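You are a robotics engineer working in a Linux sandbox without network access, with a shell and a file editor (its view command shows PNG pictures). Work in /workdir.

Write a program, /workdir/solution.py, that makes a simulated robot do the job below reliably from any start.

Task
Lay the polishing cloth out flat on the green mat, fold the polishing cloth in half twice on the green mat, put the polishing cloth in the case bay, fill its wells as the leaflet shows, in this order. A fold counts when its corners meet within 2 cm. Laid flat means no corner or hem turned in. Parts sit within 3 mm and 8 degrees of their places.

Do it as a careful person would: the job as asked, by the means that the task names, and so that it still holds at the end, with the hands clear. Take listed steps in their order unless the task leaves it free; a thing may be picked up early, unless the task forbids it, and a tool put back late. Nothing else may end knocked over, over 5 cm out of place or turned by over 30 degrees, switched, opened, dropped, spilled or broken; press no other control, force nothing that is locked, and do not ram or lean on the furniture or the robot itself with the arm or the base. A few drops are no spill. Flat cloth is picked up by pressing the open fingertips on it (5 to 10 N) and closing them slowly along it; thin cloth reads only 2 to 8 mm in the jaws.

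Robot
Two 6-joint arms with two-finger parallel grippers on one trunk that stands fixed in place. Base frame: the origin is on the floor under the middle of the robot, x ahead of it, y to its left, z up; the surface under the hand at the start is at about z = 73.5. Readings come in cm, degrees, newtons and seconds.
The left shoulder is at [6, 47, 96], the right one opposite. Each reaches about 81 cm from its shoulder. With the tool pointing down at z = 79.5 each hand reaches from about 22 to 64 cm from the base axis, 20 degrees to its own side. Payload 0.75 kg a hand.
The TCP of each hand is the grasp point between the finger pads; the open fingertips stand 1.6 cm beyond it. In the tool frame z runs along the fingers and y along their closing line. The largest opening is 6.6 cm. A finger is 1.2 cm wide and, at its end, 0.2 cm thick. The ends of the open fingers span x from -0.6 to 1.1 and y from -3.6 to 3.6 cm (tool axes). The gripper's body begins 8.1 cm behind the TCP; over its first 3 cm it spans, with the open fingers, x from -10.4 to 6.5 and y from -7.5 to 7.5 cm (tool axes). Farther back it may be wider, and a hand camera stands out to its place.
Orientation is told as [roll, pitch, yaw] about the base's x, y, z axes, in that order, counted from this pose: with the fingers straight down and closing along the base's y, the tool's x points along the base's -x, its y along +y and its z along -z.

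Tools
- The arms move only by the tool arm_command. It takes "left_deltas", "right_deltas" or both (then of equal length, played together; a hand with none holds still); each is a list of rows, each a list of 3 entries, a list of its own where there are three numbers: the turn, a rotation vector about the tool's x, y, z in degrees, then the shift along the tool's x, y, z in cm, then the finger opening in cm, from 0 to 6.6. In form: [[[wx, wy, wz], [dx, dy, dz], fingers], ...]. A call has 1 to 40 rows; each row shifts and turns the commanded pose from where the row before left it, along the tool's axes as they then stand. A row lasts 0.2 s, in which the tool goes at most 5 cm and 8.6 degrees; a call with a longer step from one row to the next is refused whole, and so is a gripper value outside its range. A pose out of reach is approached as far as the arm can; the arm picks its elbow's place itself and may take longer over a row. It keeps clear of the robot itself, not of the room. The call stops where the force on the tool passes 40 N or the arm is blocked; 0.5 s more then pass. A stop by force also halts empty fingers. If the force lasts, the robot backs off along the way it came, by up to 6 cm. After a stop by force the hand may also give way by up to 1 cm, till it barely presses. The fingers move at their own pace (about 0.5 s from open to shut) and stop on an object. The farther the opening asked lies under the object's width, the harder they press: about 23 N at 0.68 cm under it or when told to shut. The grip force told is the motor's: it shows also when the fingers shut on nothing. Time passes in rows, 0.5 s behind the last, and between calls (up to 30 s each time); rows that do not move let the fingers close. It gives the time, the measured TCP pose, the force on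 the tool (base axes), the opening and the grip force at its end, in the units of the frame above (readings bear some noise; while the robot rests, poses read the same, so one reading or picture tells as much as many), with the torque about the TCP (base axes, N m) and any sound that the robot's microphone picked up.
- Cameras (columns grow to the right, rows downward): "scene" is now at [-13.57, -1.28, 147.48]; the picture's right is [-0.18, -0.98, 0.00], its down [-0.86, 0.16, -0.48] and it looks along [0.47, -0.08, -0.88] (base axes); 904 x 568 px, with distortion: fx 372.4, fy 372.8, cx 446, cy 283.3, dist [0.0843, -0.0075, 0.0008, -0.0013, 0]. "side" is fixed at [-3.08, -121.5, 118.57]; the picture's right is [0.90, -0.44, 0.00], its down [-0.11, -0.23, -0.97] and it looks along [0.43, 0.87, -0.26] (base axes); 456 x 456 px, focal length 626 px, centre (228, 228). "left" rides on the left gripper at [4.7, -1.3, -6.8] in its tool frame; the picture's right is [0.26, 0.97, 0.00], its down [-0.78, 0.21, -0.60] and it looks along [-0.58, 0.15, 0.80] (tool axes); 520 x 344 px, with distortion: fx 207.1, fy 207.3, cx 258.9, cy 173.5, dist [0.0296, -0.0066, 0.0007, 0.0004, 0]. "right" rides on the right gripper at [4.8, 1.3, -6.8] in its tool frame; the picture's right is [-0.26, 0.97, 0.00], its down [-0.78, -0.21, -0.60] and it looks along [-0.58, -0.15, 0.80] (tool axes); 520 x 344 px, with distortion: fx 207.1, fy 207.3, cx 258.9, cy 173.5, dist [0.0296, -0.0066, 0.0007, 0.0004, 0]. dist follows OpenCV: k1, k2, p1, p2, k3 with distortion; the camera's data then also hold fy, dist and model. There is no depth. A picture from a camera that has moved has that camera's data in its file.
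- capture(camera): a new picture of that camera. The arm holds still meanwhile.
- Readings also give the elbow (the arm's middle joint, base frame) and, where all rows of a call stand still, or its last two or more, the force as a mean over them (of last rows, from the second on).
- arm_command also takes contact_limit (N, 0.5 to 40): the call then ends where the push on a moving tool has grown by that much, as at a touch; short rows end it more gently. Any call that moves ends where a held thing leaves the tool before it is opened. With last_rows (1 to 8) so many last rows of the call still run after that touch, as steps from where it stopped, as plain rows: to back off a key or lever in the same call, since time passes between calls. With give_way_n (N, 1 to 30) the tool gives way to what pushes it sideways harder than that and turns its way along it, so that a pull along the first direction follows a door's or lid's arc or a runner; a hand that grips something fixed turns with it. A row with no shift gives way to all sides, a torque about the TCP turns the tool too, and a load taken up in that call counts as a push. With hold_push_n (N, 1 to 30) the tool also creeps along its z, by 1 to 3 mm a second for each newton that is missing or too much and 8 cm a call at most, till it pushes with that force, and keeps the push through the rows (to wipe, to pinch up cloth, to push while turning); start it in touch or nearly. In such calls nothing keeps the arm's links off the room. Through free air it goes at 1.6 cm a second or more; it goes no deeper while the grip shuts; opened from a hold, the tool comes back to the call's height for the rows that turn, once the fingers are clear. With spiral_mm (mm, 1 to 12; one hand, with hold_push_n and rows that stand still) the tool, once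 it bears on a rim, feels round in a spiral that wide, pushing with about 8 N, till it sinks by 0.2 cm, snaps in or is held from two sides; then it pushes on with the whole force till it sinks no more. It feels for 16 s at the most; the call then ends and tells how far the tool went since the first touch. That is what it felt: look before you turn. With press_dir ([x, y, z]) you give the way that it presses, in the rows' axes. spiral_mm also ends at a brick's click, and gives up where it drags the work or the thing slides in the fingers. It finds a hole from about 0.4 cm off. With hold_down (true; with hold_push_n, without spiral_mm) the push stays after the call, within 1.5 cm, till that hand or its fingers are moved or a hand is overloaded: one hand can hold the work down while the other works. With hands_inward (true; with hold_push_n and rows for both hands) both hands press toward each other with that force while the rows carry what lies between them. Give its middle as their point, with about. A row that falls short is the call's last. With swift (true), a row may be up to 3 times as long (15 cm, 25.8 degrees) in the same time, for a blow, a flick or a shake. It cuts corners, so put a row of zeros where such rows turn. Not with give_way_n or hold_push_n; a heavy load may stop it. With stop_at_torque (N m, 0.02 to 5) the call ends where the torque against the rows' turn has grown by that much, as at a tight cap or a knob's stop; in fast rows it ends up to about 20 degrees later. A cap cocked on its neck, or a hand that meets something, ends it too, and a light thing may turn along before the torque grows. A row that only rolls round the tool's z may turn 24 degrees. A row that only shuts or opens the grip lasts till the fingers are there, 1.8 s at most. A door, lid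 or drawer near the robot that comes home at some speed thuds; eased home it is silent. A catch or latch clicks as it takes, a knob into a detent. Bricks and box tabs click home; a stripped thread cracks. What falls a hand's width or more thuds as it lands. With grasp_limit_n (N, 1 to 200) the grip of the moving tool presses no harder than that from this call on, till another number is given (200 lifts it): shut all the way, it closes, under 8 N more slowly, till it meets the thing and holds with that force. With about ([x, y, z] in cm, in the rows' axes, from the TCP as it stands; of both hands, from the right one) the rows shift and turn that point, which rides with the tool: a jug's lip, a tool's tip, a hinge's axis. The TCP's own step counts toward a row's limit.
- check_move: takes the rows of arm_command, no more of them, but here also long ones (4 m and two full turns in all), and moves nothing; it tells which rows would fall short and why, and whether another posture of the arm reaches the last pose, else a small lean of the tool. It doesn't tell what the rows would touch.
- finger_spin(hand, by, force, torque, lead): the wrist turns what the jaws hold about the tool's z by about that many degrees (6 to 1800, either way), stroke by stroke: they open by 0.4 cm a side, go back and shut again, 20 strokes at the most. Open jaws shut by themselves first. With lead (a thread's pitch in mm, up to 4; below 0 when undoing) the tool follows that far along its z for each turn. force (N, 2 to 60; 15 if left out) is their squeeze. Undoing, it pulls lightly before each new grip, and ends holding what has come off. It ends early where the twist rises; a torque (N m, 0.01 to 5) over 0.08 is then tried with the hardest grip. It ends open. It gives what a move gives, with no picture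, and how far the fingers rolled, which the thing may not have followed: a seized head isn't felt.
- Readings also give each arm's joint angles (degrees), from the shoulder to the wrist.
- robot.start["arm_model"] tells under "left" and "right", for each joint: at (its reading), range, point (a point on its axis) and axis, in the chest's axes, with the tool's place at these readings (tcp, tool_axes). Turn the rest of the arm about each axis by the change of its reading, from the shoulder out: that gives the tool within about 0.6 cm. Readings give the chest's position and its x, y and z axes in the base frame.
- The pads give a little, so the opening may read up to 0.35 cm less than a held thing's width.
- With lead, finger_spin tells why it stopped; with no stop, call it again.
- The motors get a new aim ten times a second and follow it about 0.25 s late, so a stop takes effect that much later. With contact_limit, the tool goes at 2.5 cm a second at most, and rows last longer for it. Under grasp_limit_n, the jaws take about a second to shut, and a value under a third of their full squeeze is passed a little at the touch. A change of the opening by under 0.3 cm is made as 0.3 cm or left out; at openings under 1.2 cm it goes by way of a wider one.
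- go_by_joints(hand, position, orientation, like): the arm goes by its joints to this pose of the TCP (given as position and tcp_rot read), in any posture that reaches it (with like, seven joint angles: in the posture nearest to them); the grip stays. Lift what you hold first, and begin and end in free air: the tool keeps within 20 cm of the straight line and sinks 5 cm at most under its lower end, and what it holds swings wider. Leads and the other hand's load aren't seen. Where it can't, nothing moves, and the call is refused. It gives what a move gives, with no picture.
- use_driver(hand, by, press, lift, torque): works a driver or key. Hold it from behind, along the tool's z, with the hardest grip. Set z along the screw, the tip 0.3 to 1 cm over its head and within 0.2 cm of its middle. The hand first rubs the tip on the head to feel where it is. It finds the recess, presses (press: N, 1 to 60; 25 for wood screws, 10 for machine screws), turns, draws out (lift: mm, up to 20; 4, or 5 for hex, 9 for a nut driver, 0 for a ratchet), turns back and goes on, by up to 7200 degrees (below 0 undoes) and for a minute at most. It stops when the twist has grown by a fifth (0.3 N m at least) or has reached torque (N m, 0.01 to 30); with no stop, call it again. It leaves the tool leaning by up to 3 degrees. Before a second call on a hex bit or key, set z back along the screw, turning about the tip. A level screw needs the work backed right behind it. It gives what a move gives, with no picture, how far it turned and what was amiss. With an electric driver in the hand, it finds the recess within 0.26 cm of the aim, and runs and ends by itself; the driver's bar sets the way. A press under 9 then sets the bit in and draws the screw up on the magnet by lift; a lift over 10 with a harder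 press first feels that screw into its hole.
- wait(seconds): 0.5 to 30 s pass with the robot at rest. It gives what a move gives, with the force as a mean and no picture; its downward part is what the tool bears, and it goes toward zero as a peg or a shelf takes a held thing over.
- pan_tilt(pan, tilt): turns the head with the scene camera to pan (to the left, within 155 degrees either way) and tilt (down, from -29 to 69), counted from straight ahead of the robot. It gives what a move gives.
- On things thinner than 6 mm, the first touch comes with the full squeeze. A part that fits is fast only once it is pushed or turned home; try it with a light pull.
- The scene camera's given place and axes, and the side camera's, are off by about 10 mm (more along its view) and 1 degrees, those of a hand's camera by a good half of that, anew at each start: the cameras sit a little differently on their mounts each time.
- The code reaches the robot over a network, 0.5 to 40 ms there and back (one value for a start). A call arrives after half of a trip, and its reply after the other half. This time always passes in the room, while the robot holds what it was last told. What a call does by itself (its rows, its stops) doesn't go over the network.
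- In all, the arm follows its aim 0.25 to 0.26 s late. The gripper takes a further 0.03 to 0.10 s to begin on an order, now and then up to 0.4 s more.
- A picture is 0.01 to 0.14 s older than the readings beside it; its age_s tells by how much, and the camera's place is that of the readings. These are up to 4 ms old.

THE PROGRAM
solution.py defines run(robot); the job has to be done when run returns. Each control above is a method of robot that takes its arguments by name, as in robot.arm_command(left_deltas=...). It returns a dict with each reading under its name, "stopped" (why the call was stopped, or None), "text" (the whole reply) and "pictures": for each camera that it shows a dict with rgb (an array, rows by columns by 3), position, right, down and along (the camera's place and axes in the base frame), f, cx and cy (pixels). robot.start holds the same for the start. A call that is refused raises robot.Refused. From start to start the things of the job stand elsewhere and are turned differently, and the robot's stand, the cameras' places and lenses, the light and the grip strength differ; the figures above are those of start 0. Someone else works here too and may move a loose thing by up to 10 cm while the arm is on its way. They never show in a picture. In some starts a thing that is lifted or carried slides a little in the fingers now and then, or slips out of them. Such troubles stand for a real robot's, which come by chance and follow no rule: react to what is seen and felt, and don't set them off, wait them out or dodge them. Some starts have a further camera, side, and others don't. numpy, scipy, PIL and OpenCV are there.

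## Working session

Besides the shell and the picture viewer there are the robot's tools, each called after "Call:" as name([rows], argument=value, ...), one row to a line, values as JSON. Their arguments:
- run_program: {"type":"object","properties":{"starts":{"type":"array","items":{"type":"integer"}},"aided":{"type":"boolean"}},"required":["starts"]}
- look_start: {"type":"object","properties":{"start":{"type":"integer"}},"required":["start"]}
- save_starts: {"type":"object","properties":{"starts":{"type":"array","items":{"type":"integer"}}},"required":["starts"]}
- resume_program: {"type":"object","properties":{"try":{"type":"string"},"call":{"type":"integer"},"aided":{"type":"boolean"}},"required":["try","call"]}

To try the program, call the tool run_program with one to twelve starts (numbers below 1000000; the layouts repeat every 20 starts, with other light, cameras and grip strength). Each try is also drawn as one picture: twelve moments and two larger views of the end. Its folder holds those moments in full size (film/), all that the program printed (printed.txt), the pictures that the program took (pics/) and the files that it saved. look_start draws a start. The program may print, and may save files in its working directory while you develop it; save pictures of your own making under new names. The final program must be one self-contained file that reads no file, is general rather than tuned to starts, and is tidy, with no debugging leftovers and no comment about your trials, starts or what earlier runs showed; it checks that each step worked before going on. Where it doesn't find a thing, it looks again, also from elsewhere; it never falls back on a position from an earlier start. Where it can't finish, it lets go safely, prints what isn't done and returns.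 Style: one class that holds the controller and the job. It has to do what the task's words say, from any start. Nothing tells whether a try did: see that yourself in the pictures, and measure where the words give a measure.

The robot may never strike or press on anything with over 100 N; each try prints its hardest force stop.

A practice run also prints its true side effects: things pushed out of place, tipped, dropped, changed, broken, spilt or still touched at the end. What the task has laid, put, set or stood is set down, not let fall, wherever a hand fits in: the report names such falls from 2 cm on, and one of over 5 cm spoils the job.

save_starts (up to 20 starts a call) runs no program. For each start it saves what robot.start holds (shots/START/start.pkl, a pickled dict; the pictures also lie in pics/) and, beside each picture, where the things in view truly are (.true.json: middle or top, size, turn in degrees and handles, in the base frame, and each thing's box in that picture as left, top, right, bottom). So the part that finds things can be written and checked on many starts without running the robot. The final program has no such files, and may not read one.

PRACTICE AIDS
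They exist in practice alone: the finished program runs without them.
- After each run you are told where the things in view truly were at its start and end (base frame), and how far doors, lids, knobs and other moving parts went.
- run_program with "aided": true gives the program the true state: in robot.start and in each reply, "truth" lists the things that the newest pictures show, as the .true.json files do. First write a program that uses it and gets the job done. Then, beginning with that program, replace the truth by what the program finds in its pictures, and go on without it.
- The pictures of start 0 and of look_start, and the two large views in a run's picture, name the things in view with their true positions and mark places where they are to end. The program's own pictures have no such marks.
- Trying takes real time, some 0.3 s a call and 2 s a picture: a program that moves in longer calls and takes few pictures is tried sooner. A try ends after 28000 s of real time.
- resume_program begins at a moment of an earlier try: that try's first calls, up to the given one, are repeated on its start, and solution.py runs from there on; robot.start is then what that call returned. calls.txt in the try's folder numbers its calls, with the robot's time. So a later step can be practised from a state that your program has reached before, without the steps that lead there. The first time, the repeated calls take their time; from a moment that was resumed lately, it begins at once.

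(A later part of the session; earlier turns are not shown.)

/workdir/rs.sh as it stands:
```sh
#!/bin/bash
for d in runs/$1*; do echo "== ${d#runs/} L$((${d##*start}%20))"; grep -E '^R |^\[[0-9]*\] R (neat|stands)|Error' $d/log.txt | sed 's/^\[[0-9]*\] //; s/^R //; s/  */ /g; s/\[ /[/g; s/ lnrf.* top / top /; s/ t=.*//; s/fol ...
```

```bash
cd /workdir; ./rs.sh 113 700; for s in 742 744 746 756 757 759; do echo == $s; grep -aE "TRUE|^held|\] tail|laid off" runs/113_start$s/log.txt | cut -c1-170; done
```

```text
== 113_start740 L0
draw; A@94/29.2; pull; flat@124 a867 top 0.6 over -0.9 #3; F1 0.22/0.22 a446 [15.2 30.2] @158 #4; var 1.1 32 gaps 0.6 0.3; p 0.29 0.26; both True 0.26; tail [6.7 -7.5 0. ] held 0.9; tail [7. -7.5 0. ] held 1.1; tail [6.7 -7.8 0.3] held 1.0; F2 False 0.29/0.26 a379 [15.7 29.8] @239 #11;  [stops f0 l0 s0]
== 113_start742 L2
draw; A@94/29.4; pull; flat@128 a874 top 1.3 over -1.1 #3; F1 0.26/0.28 a450 [15.3 30.4] @165 #4; var 1.5 28 gaps 0.8 0.5; p 0.21 0.60; both True 0.60; tail [2.5 -1.2 -0.2] held 1.6; tail [2. -0.8 -0.1] held 1.9; tail [1.9 -1. -0.1] held 2.1; F2 0.21/0.60 a224 [15.3 16. ] SP 4.06 @246 #12; stow False 0.00 a227 [15.1 16.4] SP 3.79 @286 #13;  [stops f1 l0 s0]
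== 113_start744 L4
draw; A@98/27.9; spread; flat@129 a874 top 0.9 over -0.6 #3; F1 0.25/0.22 a450 [15.3 30.5] @164 #4; var 2.0 32 gaps 0.9 0.8; p 0.22 0.25; both True 0.25; tail [9.3 -3.8 0.3] held 1.6; tail [5.9 -4. 0.3] held 1.7; tail [5.9 -4.2 0.4] held 1.6; F2 0.22/0.25 a255 [17.6 18. ] SP 8.22 @235 #12; stow False - a255 [17.6 17.9] SP 8.22 @242 #13;  [stops f0 l0 s0]
== 113_start746 L6
draw; A@94/29.0; spread; flat@124 a863 top 0.6 over -0.5 #3; F1 0.22/0.29 a442 [15. 30.2] @160 #4; var 1.1 28 gaps 0.4 0.5; p 0.38 0.24; both True 0.24; tail [6.8 -0.6 -0.5] held 0.5; tail [5.2 -1.5 -0.8] held 0.5; tail [5.1 -1.8 -0.5] held 0.5; F2 0.38/0.24 a243 [16.2 16.6] SP 6.70 @234 #12; stow False 0.17 a241 [15.7 17.8] SP 7.87 @278 #13;  [stops f0 l0 s0]
== 113_start747 L7
draw; A@93/28.2; spread; flat@126 a868 top 0.6 over -1.0 #3; F1 0.28/0.25 a449 [15.4 30.3] @160 #4; var 1.5 32 gaps 0.8 0.3; p 0.25 0.25; both True 0.25; tail [5.6 -2.7 0.1] held 1.4; tail [3.6 -2.2 0.2] held 1.5; tail [3.2 -2.2 0.2] held 1.4; F2 False 0.25/0.25 a355 [15.2 27.7] @248 #11;  [stops f0 l0 s0]
== 113_start750 L10
draw; A@102/28.9; spread; flat@133 a866 top 0.9 over -0.5 #3; F1 0.22/0.29 a445 [15. 30.3] @170 #4; var 2.0 28 gaps 0.7 0.5; p 0.58 0.25; both False 0.24; p 0.28; both False 0.28; p 0.40; both True 0.41; tail [7.4 -4.9 2.8] held 1.8; tail [4.4 -1. 1.5] held 1.8; tail [6. -1. 0.4] held 1.9; F2 False 0.40 a302 [14. 30.1] SP 19.58 @299 #11;  [stops f1 l0 s0]
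== 113_start751 L11
draw; A@99/27.2; spread; pull; pull; flat@191 a865 top 0.7 over -1.0 #5; F1 0.30/0.22 a445 [15.1 30.4] @227 #6; var 1.1 32 gaps 0.6 0.4; p 0.33 0.33; both True 0.33; tail [4.3 -2.8 0.3] held 2.1; tail [4. -3.1 0.3] held 2.2; tail [4.3 -3.2 0.4] held 2.2; F2 False 0.33/0.33 a306 [14.3 29.5] SP 21.76 @316 #13;  [stops f2 l0 s2]
== 113_start753 L13
draw; A@99/28.2; spread; pull; pull; flat@193 a867 top 0.5 over -0.9 #5; F1 0.21/0.26 a441 [15. 30.1] @231 #6; var 1.5 28 gaps 0.6 0.3; p 0.23 0.29; both True 0.29; tail [2.1 -1.9 1.5] held 0.9; tail [2. -1.5 1.4] held 0.9; tail [2.1 -1.8 1.3] held 0.9; F2 False 0.23/0.29 a346 [15.1 32.3] @327 #13;  [stops f0 l0 s2]
== 113_start756 L16
draw; A@97/28.6; spread; flat@129 a866 top 0.7 over 0.1 #3; F1 0.25/0.19 a437 [15. 30.2] @166 #4; var 2.0 32 gaps 1.1 0.3; p 0.19 0.42; both True 0.42; tail [4.9 -3.7 0.4] held 0.9; tail [5.4 -4. 0.7] held 0.8; tail [6.9 -3.7 0.3] held 0.9; F2 0.19/0.42 a249 [16.4 18.3] SP 9.17 @242 #12; stow False 0.17 a246 [16.1 19.2] SP 9.86 @286 #13;  [stops f1 l0 s0]
== 113_start757 L17
draw; A@127/36.8; B@176/27.6; pull; flat@203 a882 top 0.8 over -1.4 #4; F1 0.22/0.24 a449 [15.3 30.9] @240 #5; var 1.1 28 gaps 1.3 0.8; p 0.72 0.24; both True 0.24; tail [0.4 0.3 -0.1] held 1.9; F2 0.72/0.24 a217 [15.3 15.5] SP 1.55 @298 #9; stow False 0.00 a235 [15.4 16.1] SP 2.38 @339 #10;  [stops f0 l1 s0]
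== 113_start758 L18
draw; A@97/28.0; spread; pull; flat@155 a867 top 0.5 over -1.2 #4; F1 0.33 a444 [15.1 30.9] @205 #5; var 1.5 32 gaps 0.9 2.0; p 0.23 0.21; both True 0.21; tail [2.9 -2.7 0.3] held 1.9; tail [2.3 -2.4 0. ] held 2.0; tail [2.4 -2.1 0. ] held 1.9; F2 False 0.23/0.21 a315 [15.3 29. ] SP 18.65 @306 #12;  [stops f1 l1 s0]
== 113_start759 L19
draw; A@93/27.8; spread; flat@124 a872 top 0.8 over -0.6 #3; F1 0.23/0.22 a440 [15. 30.2] @161 #4; var 2.0 28 gaps 2.3 0.9; p 0.21 0.27; both True 0.27; tail [5.9 -4.8 0.8] held 0.3; tail [4.8 -4.6 0.3] held 0.3; tail [4.8 -4.9 0.8] held 0.2; F2 0.21/0.27 a269 [16.7 19.2] SP 7.94 @234 #12;  [stops f0 l0 s0]
== 742
TRUE strip [[-3.7, -15.0, 0.1], [-3.7, -15.4, 0.8], [12.1, 9.6, 0.1], [12.2, 9.8, 0.6]]
held [[0.2, -1.1, -0.3], [0.0, -1.3, 1.5]]
TRUE hung [[-21.8, -16.2, 27.0], [-21.9, -16.1, 28.8], [-17.7, -18.9, 0.6], [-17.5, -19.7, 2.4]] [-20.74 -15.65  27.48] 0.6
[158] tail scene left [-14.33  -5.31   0.1 ] 1.5 y-47 a98 b0.2 t=201.3
[158] tail scene right [-15.45 -18.24   0.1 ] 1.2 y28 a120 b0.2 t=201.3
TRUE tail [[3.3, -16.4, 7.1], [2.9, -16.4, 8.7], [-15.6, -19.0, 0.1], [-13.1, -20.2, -0.1]] [  4.11 -15.61   7.26] 0.55
TRUE hung [[-21.7, -16.4, 26.7], [-21.7, -16.1, 28.4], [-18.6, -17.5, 0.0], [-18.2, -18.0, 1.3]] [-20.78 -15.79  27.02] 0.58
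[165] tail scene left [-14.    -5.02   0.1 ] 1.5 y-48 a96 b0.2 t=210.2
[165] tail scene right [-15.07 -18.8    0.1 ] 1.2 y33 a111 b0.1 t=210.2
TRUE tail [[3.3, -16.3, 7.1], [3.3, -16.3, 9.0], [-15.3, -19.1, 0.0], [-13.3, -19.9, -0.1]] [  4.03 -15.63   7.25] 0.22
TRUE hung [[-21.7, -16.3, 26.8], [-21.5, -16.1, 28.9], [-18.9, -17.9, 0.0], [-18.8, -18.3, 1.4]] [-20.86 -15.78  27.15] 0.22
[172] tail scene left [-14.1   -5.31   0.1 ] 1.5 y-46 a95 b0.3 t=219.1
[172] tail scene right [-14.67 -19.01   0.1 ] 1.3 y34 a115 b0.1 t=219.1
TRUE tail [[3.3, -16.2, 7.3], [3.2, -16.2, 9.4], [-15.0, -19.2, 0.0], [-13.1, -20.2, -0.1]] [  4.03 -15.56   7.47] 0.22
[176] tail right right [-14.97 -18.6    0.1 ] 0.3 y29 a119 b0.0 t=222.6
TRUE over [[-12.3, -18.4, 3.7], [-12.1, -18.2, 5.8], [-15.0, -19.2, 0.0], [-13.1, -20.2, -0.1]] [-11.52 -17.8    3.72] 0.22
[182] laid off [array([-0.05, -0.09,  0.23]), array([-0.01,  0.2 ,  0.26])] t=226.1 | l at [-13.5  -6.8   0.9] lag [ 0.4  0.9 -0.9] yaw -112 lean 35 F [-4.0, 0.9, 7.4] op
TRUE laid [[-14.7, -18.0, 1.0], [-14.7, -17.9, 3.0], [-15.0, -19.2, 0.1], [-13.1, -20.2, -0.1]] [-13.87 -17.38   0.96] 0.22
TRUE free [[-15.7, -17.4, 0.1], [-16.2, -18.5, 1.9], [-15.0, -19.2, 0.1], [-13.1, -20.2, -0.1]] [-14.36 -18.75   4.46] 3.02
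TRUE end [[-15.7, -17.4, 0.1], [-16.2, -18.5, 1.9], [-15.0, -19.2, 0.1], [-13.1, -20.2, -0.1]]
TRUE bay [[-15.3, -17.9, 0.1], [-15.9, -19.4, 2.2], [-14.9, -19.3, 0.1], [-13.0, -20.2, -0.1]]
== 744
TRUE strip [[-3.4, -14.8, 0.1], [-3.5, -15.6, 0.6], [7.1, 12.2, 0.1], [7.2, 12.0, 0.9]]
held [[0.6, -0.5, 0.1], [0.9, -2.0, 0.7]]
TRUE hung [[-21.3, -8.6, 30.9], [-22.4, -9.5, 31.7], [-19.4, -9.1, 4.2], [-17.8, -12.8, 8.2]] [-20.74  -7.67  30.84] 0.2
[152] tail scene right [-12.2   -7.96   0.1 ] 1.8 y33 a89 b0.4 t=199.3
TRUE tail [[3.3, -8.1, 6.8], [2.1, -9.1, 7.0], [-12.0, -8.0, 0.1], [-2.7, -11.8, 0.4]] [ 3.52 -7.74  7.08] 0.2
TRUE hung [[-21.4, -8.8, 30.7], [-22.5, -9.6, 31.5], [-20.5, -8.4, 4.0], [-18.5, -13.0, 8.1]] [-20.83  -7.84  30.68] 0.2
[159] tail scene right [-11.86  -9.27   0.1 ] 1.8 y36 a87 b0.4 t=208.5
TRUE tail [[3.8, -8.2, 6.7], [2.5, -9.2, 6.9], [-11.7, -9.3, 0.1], [-5.8, -13.3, 0.4]] [ 3.97 -7.86  6.92] 0.2
TRUE hung [[-21.3, -8.6, 30.6], [-22.4, -9.5, 31.4], [-20.0, -8.3, 3.9], [-18.7, -12.9, 8.0]] [-20.74  -7.69  30.61] 0.2
[166] tail scene right [-11.78  -9.54   0.1 ] 1.8 y37 a88 b0.3 t=217.8
TRUE tail [[3.9, -8.0, 6.7], [2.7, -9.1, 6.9], [-11.6, -9.6, 0.1], [-5.7, -13.8, 0.5]] [ 4.09 -7.72  6.91] 0.2
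[170] tail right right [-11.84  -9.53   0.1 ] 0.0 y37 a89 b0.1 t=221.0
TRUE over [[-8.6, -9.1, 3.2], [-9.8, -9.8, 4.0], [-11.6, -9.6, 0.1], [-5.7, -13.8, 0.5]] [-8.25 -8.64  3.15] 0.2
[176] laid off [array([ 0.02, -0.21,  0.77]), array([-0.01, -0.  ,  0.4 ])] t=224.2 | l at [-8.6  3.3  1.5] lag [ 0.4  0.9 -0.9] yaw -118 lean 35 F [-0.2, -2.1, 3.3] op 0
TRUE laid [[-10.7, -8.8, 1.2], [-11.9, -9.5, 1.9], [-11.7, -9.9, 0.1], [-5.7, -13.8, 0.5]] [-10.25  -8.32   1.1 ] 0.2
TRUE free [[-11.1, -8.7, 0.3], [-12.6, -9.4, 1.3], [-11.7, -9.9, 0.1], [-5.7, -13.8, 0.5]] [-10.46  -9.19   5.2 ] 3.0
TRUE end [[-11.1, -8.7, 0.3], [-12.6, -9.4, 1.3], [-11.7, -9.9, 0.1], [-5.7, -13.8, 0.5]]
TRUE bay [[-11.1, -8.7, 0.3], [-12.6, -9.4, 1.3], [-11.7, -9.9, 0.1], [-5.7, -13.8, 0.5]]
== 746
TRUE strip [[-4.8, -15.3, 0.1], [-4.7, -15.6, 0.3], [10.1, 9.8, 0.1], [10.3, 10.2, 0.2]]
held [[-0.1, -1.4, -0.0], [-0.1, -1.1, 0.5]]
TRUE hung [[-22.2, -14.1, 27.7], [-22.0, -14.1, 28.1], [-17.1, -15.6, 1.0], [-16.5, -17.6, 2.6]] [-20.8  -13.11  27.4 ] 0.24
[152] tail scene left [-14.71  -2.06   0.1 ] 1.3 y-50 a97 b0.3 t=197.7
[152] tail scene right [-15.55 -15.24   0.1 ] 0.6 y46 a94 b0.2 t=197.7
TRUE tail [[2.1, -14.2, 6.9], [2.3, -14.2, 7.4], [-16.1, -14.8, 0.6], [-9.3, -15.4, 0.1]] [  3.79 -13.35   6.64] 0.22
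TRUE hung [[-22.2, -14.2, 27.3], [-22.0, -14.2, 27.7], [-17.6, -14.7, 0.4], [-15.5, -16.7, 2.7]] [-20.8  -13.22  27.02] 0.24
[159] tail scene left [-14.92  -2.34   0.1 ] 1.3 y-50 a98 b0.3 t=206.7
[159] tail scene right [-15.55 -15.5    0.1 ] 0.6 y45 a95 b0.2 t=206.7
TRUE tail [[2.0, -14.2, 7.0], [2.2, -14.2, 7.5], [-16.2, -15.1, 0.9], [-11.0, -16.6, 0.1]] [  3.58 -13.41   6.63] 0.22
TRUE hung [[-22.1, -14.3, 27.6], [-21.8, -14.3, 28.0], [-19.1, -15.6, 0.7], [-16.8, -17.3, 3.4]] [-20.67 -13.33  27.32] 0.22
[166] tail scene left [-14.96  -2.46   0.1 ] 1.3 y-49 a102 b0.2 t=215.7
[166] tail scene right [-15.85 -15.31   0.1 ] 0.7 y40 a100 b0.2 t=215.7
TRUE tail [[2.1, -14.3, 7.1], [2.3, -14.3, 7.6], [-16.3, -15.1, 0.6], [-11.2, -16.9, 0.1]] [  3.74 -13.45   6.74] 0.22
[170] tail right right [-16.  -15.1   0.1] 0.1 y40 a98 b0.1 t=219.4
TRUE over [[-14.4, -15.0, 4.2], [-14.1, -15.0, 4.6], [-16.4, -15.1, 0.4], [-11.2, -16.9, 0.1]] [-12.76 -14.5    3.96] 0.22
[176] laid off [array([-0.26, -0.21,  0.28]), array([-0.19,  0.26, -0.04])] t=222.9 | l at [-14.7  -4.1   1. ] lag [ 0.4  1.4 -1.2] yaw -114 lean 35 F [-4.9, -1.1, 7.6] o
TRUE laid [[-17.1, -14.6, 0.9], [-16.8, -14.6, 1.3], [-16.5, -15.0, 0.3], [-11.2, -16.9, 0.1]] [-15.36 -14.12   0.66] 0.24
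TRUE free [[-17.1, -14.3, 0.1], [-17.5, -15.2, 1.5], [-16.5, -15.0, 0.1], [-11.2, -16.9, 0.1]] [-15.23 -15.96   4.53] 3.02
TRUE end [[-17.1, -14.3, 0.1], [-17.5, -15.1, 1.5], [-16.5, -15.0, 0.1], [-11.2, -16.9, 0.1]]
TRUE bay [[-18.9, -15.2, 0.0], [-17.8, -16.3, 0.6], [-17.5, -15.1, 0.1], [-11.2, -16.8, 0.1]]
== 756
TRUE strip [[-4.2, -15.8, 0.1], [-4.6, -15.9, 1.1], [8.8, 10.4, 0.1], [8.7, 10.6, 0.3]]
held [[0.6, -1.9, 1.1], [0.1, -1.4, 0.7]]
TRUE hung [[-21.8, -13.3, 31.9], [-21.4, -12.7, 31.4], [-19.3, -12.9, 3.9], [-17.9, -15.7, 7.1]] [-20.33 -12.21  30.85] 0.42
[161] tail scene right [-14.09 -11.79   0.1 ] 1.4 y29 a87 b0.3 t=205.9
TRUE tail [[2.5, -13.5, 7.5], [2.9, -12.8, 7.1], [-14.2, -11.7, 0.1], [-9.3, -15.4, 0.5]] [  3.93 -12.32   6.44] 0.42
TRUE hung [[-21.3, -13.4, 31.6], [-21.1, -12.9, 30.9], [-20.5, -12.2, 3.2], [-17.9, -15.3, 6.8]] [-20.17 -12.42  30.28] 0.38
[168] tail scene right [-13.85 -12.17   0.1 ] 1.4 y31 a88 b0.2 t=215.1
TRUE tail [[2.8, -13.5, 7.6], [3.1, -12.9, 7.2], [-13.9, -12.1, 0.1], [-8.5, -16.1, 0.8]] [  4.02 -12.36   6.44] 0.4
TRUE hung [[-21.2, -13.5, 31.6], [-21.0, -13.0, 30.9], [-21.1, -11.9, 3.3], [-17.3, -15.3, 6.9]] [-20.17 -12.56  30.32] 0.38
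[175] tail scene right [-14.4  -12.74   0.1 ] 1.2 y32 a88 b0.2 t=224.3
TRUE tail [[2.9, -13.6, 7.5], [3.2, -12.9, 7.0], [-14.5, -12.6, 0.1], [-7.6, -16.3, 0.4]] [  4.1  -12.46   6.32] 0.38
[179] tail right right [-14.74 -12.54   0.1 ] 0.2 y28 a90 b0.2 t=227.9
TRUE over [[-11.9, -13.1, 4.3], [-11.6, -12.6, 3.7], [-14.8, -12.5, 0.1], [-7.6, -16.3, 0.6]] [-10.68 -12.35   2.78] 0.4
[185] laid off [array([ 0.37, -0.24,  1.01]), array([ 0.27, -0.  ,  0.52])] t=231.3 | l at [-10.6  -2.6   1.7] lag [-1.   0.7 -1.8] yaw -125 lean 40 F [4.5, -2.5, 9.6] op
TRUE laid [[-14.1, -12.2, 2.7], [-13.8, -11.7, 2.1], [-15.0, -12.5, 0.1], [-7.6, -16.3, 0.6]] [-12.77 -11.48   1.22] 0.38
TRUE free [[-15.0, -12.7, 0.4], [-15.4, -11.5, 0.9], [-15.0, -12.5, 0.1], [-7.6, -16.3, 0.5]] [-13.39 -12.27   4.64] 2.98
TRUE end [[-15.0, -12.7, 0.4], [-15.4, -11.5, 0.9], [-15.0, -12.5, 0.1], [-7.6, -16.3, 0.5]]
TRUE bay [[-14.8, -12.8, 0.1], [-16.5, -12.1, 0.7], [-15.2, -12.4, 0.1], [-7.7, -16.5, 0.1]]
== 757
TRUE strip [[-5.5, -16.0, 0.1], [-4.8, -15.1, 0.7], [9.6, 9.8, 0.2], [10.0, 10.5, 0.3]]
held [[0.1, -1.2, 0.3], [0.0, -0.4, 1.4]]
TRUE hung [[-21.5, -15.7, 28.1], [-20.4, -14.8, 29.5], [-18.3, -16.8, 1.5], [-15.9, -15.2, 1.0]] [-20.59 -14.75  27.72] 0.22
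[221] tail scene left [-13.86  -0.61   0.1 ] 1.2 y-38 a82 b0.4 t=278.7
[221] tail scene right [-14.02 -14.87   0.1 ] 1.1 y43 a93 b0.2 t=278.7
TRUE tail [[3.1, -15.8, 7.4], [4.1, -14.9, 8.8], [-14.4, -14.7, 0.2], [-14.0, -14.4, 0.1]] [  4.02 -14.84   7.06] 0.22
[225] tail right right [-14.3  -14.41   0.1 ] 0.2 y42 a92 b0.1 t=282.2
TRUE over [[-12.0, -15.2, 4.2], [-10.9, -14.4, 5.5], [-14.4, -14.7, 0.2], [-14.0, -14.4, 0.1]] [-11.16 -14.2    3.73] 0.22
[231] laid off [array([-0.02, -0.37,  0.41]), array([ 0.07,  0.03, -0.09])] t=286.2 | l at [-13.4  -3.7   1.1] lag [ 0.3  0.6 -1. ] yaw -112 lean 38 F [-7.5, 5.4, 10.3] o
TRUE laid [[-14.3, -14.6, 1.0], [-13.3, -13.9, 2.4], [-14.3, -14.8, 0.2], [-14.0, -14.4, 0.1]] [-13.44 -13.61   0.61] 0.22
TRUE free [[-14.9, -14.7, 0.6], [-14.0, -14.8, 1.6], [-14.3, -14.9, 0.3], [-14.0, -14.4, 0.1]] [-13.93 -14.39   4.63] 3.02
TRUE end [[-14.9, -14.7, 0.6], [-14.0, -14.8, 1.6], [-14.3, -14.9, 0.3], [-14.0, -14.4, 0.1]]
TRUE bay [[-15.6, -15.5, 0.1], [-15.7, -15.6, 1.2], [-14.7, -14.8, 0.2], [-13.9, -14.5, 0.1]]
== 759
TRUE strip [[-4.5, -13.2, 0.1], [-3.9, -15.4, 0.6], [8.6, 11.8, 0.1], [9.1, 11.1, 0.2]]
held [[-0.1, 0.3, 0.0], [-0.1, 0.1, 0.2]]
TRUE hung [[-20.2, -11.2, 27.1], [-20.3, -11.2, 27.4], [-17.7, -14.6, 1.2], [-17.7, -15.0, 4.4]] [-20.15 -11.45  27.33] 0.26
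[148] tail scene right [-13.84 -12.42   0.1 ] 1.2 y40 a89 b0.4 t=196.6
TRUE tail [[3.9, -11.5, 6.9], [3.7, -11.5, 7.1], [-14.0, -12.1, 0.1], [-8.1, -16.9, 0.9]] [  4.05 -11.54   6.72] 0.26
TRUE hung [[-20.4, -11.4, 27.0], [-20.4, -11.3, 27.3], [-20.0, -13.6, 0.9], [-20.7, -14.4, 4.4]] [-20.3  -11.6   27.22] 0.26
[155] tail scene right [-14.15 -12.53   0.1 ] 1.2 y37 a94 b0.2 t=205.6
TRUE tail [[3.7, -11.6, 6.6], [3.6, -11.6, 6.9], [-14.4, -12.3, 0.1], [-9.6, -16.9, 0.4]] [  3.95 -11.61   6.53] 0.26
TRUE hung [[-20.1, -11.4, 26.9], [-20.2, -11.4, 27.1], [-20.6, -13.5, 0.8], [-20.6, -14.3, 4.2]] [-20.07 -11.63  27.08] 0.26
[162] tail scene right [-14.12 -12.72   0.1 ] 1.2 y37 a94 b0.3 t=214.8
TRUE tail [[4.1, -11.5, 7.1], [4.0, -11.5, 7.3], [-14.3, -12.5, 0.1], [-9.5, -17.4, 0.9]] [  4.26 -11.57   6.91] 0.26
[166] tail right right [-14.28 -12.85   0.1 ] 0.1 y38 a91 b0.1 t=218.5
TRUE over [[-10.4, -11.8, 3.2], [-10.4, -11.8, 3.4], [-14.4, -12.5, 0.1], [-9.5, -17.4, 0.9]] [-10.26 -12.02   3.21] 0.26
[172] laid off [array([ 0.15, -0.15,  0.73]), array([-0.31, -0.07, -0.03])] t=222.1 | l at [-11.   -0.9   1.4] lag [-0.3  0.5 -0.9] yaw -120 lean 40 F [0.6, -1.0, 3.5] op
TRUE laid [[-13.1, -11.4, 0.7], [-13.1, -11.4, 0.9], [-14.7, -12.8, 0.1], [-9.5, -17.4, 0.9]] [-12.99 -11.71   0.67] 0.26
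TRUE free [[-12.8, -11.7, 0.3], [-14.2, -11.1, 0.3], [-14.7, -12.7, 0.1], [-9.4, -17.4, 0.9]] [-13.38 -12.14   4.82] 2.96
TRUE end [[-12.8, -11.7, 0.3], [-14.2, -11.1, 0.3], [-14.7, -12.7, 0.1], [-9.4, -17.4, 0.9]]
```

```bash
cd /workdir && python3 sq.py 5 22 113_start742:5,6,12 113_start744:6,12 113_start746:6,12 113_start756:6,12 113_start757:7,9 113_start759:6,12 113_start747:6 113_start753:8; cp tmp/m.png tmp/m1.png; ls runs/113*/side_hung* | head -20; python3 - <<'EOF'
import cv2,glob,numpy as np
fs=sorted(glob.glob('/workdir/runs/113*/side_hung[56].png'))[:8]
ims=[cv2.putText(cv2.resize(cv2.imread(f)[60:380,70:390],(390,390),interpolation=cv2.INTER_CUBIC),f.split('start')[1][:3],(3,14),0,.5,(0,255,255)) for f in fs]
ims+=[ims[0]*0]*(-len(ims)%4); cv2.imwrite('/workdir/tmp/m2.png',np.vstack([np.hstack(ims[i:i+4]) for i in range(0,len(ims),4)]))
EOF
```

```text
runs/113_start740/side_hung5.png
runs/113_start740/side_hung7.png
runs/113_start740/side_hung9.png
runs/113_start742/side_hung5.png
runs/113_start742/side_hung7.png
runs/113_start742/side_hung9.png
runs/113_start744/side_hung5.png
runs/113_start744/side_hung7.png
runs/113_start744/side_hung9.png
runs/113_start746/side_hung5.png
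runs/113_start746/side_hung7.png
runs/113_start746/side_hung9.png
runs/113_start747/side_hung5.png
runs/113_start747/side_hung7.png
runs/113_start747/side_hung9.png
runs/113_start750/side_hung5.png
runs/113_start750/side_hung7.png
runs/113_start750/side_hung9.png
runs/113_start751/side_hung11.png
runs/113_start751/side_hung7.png
```

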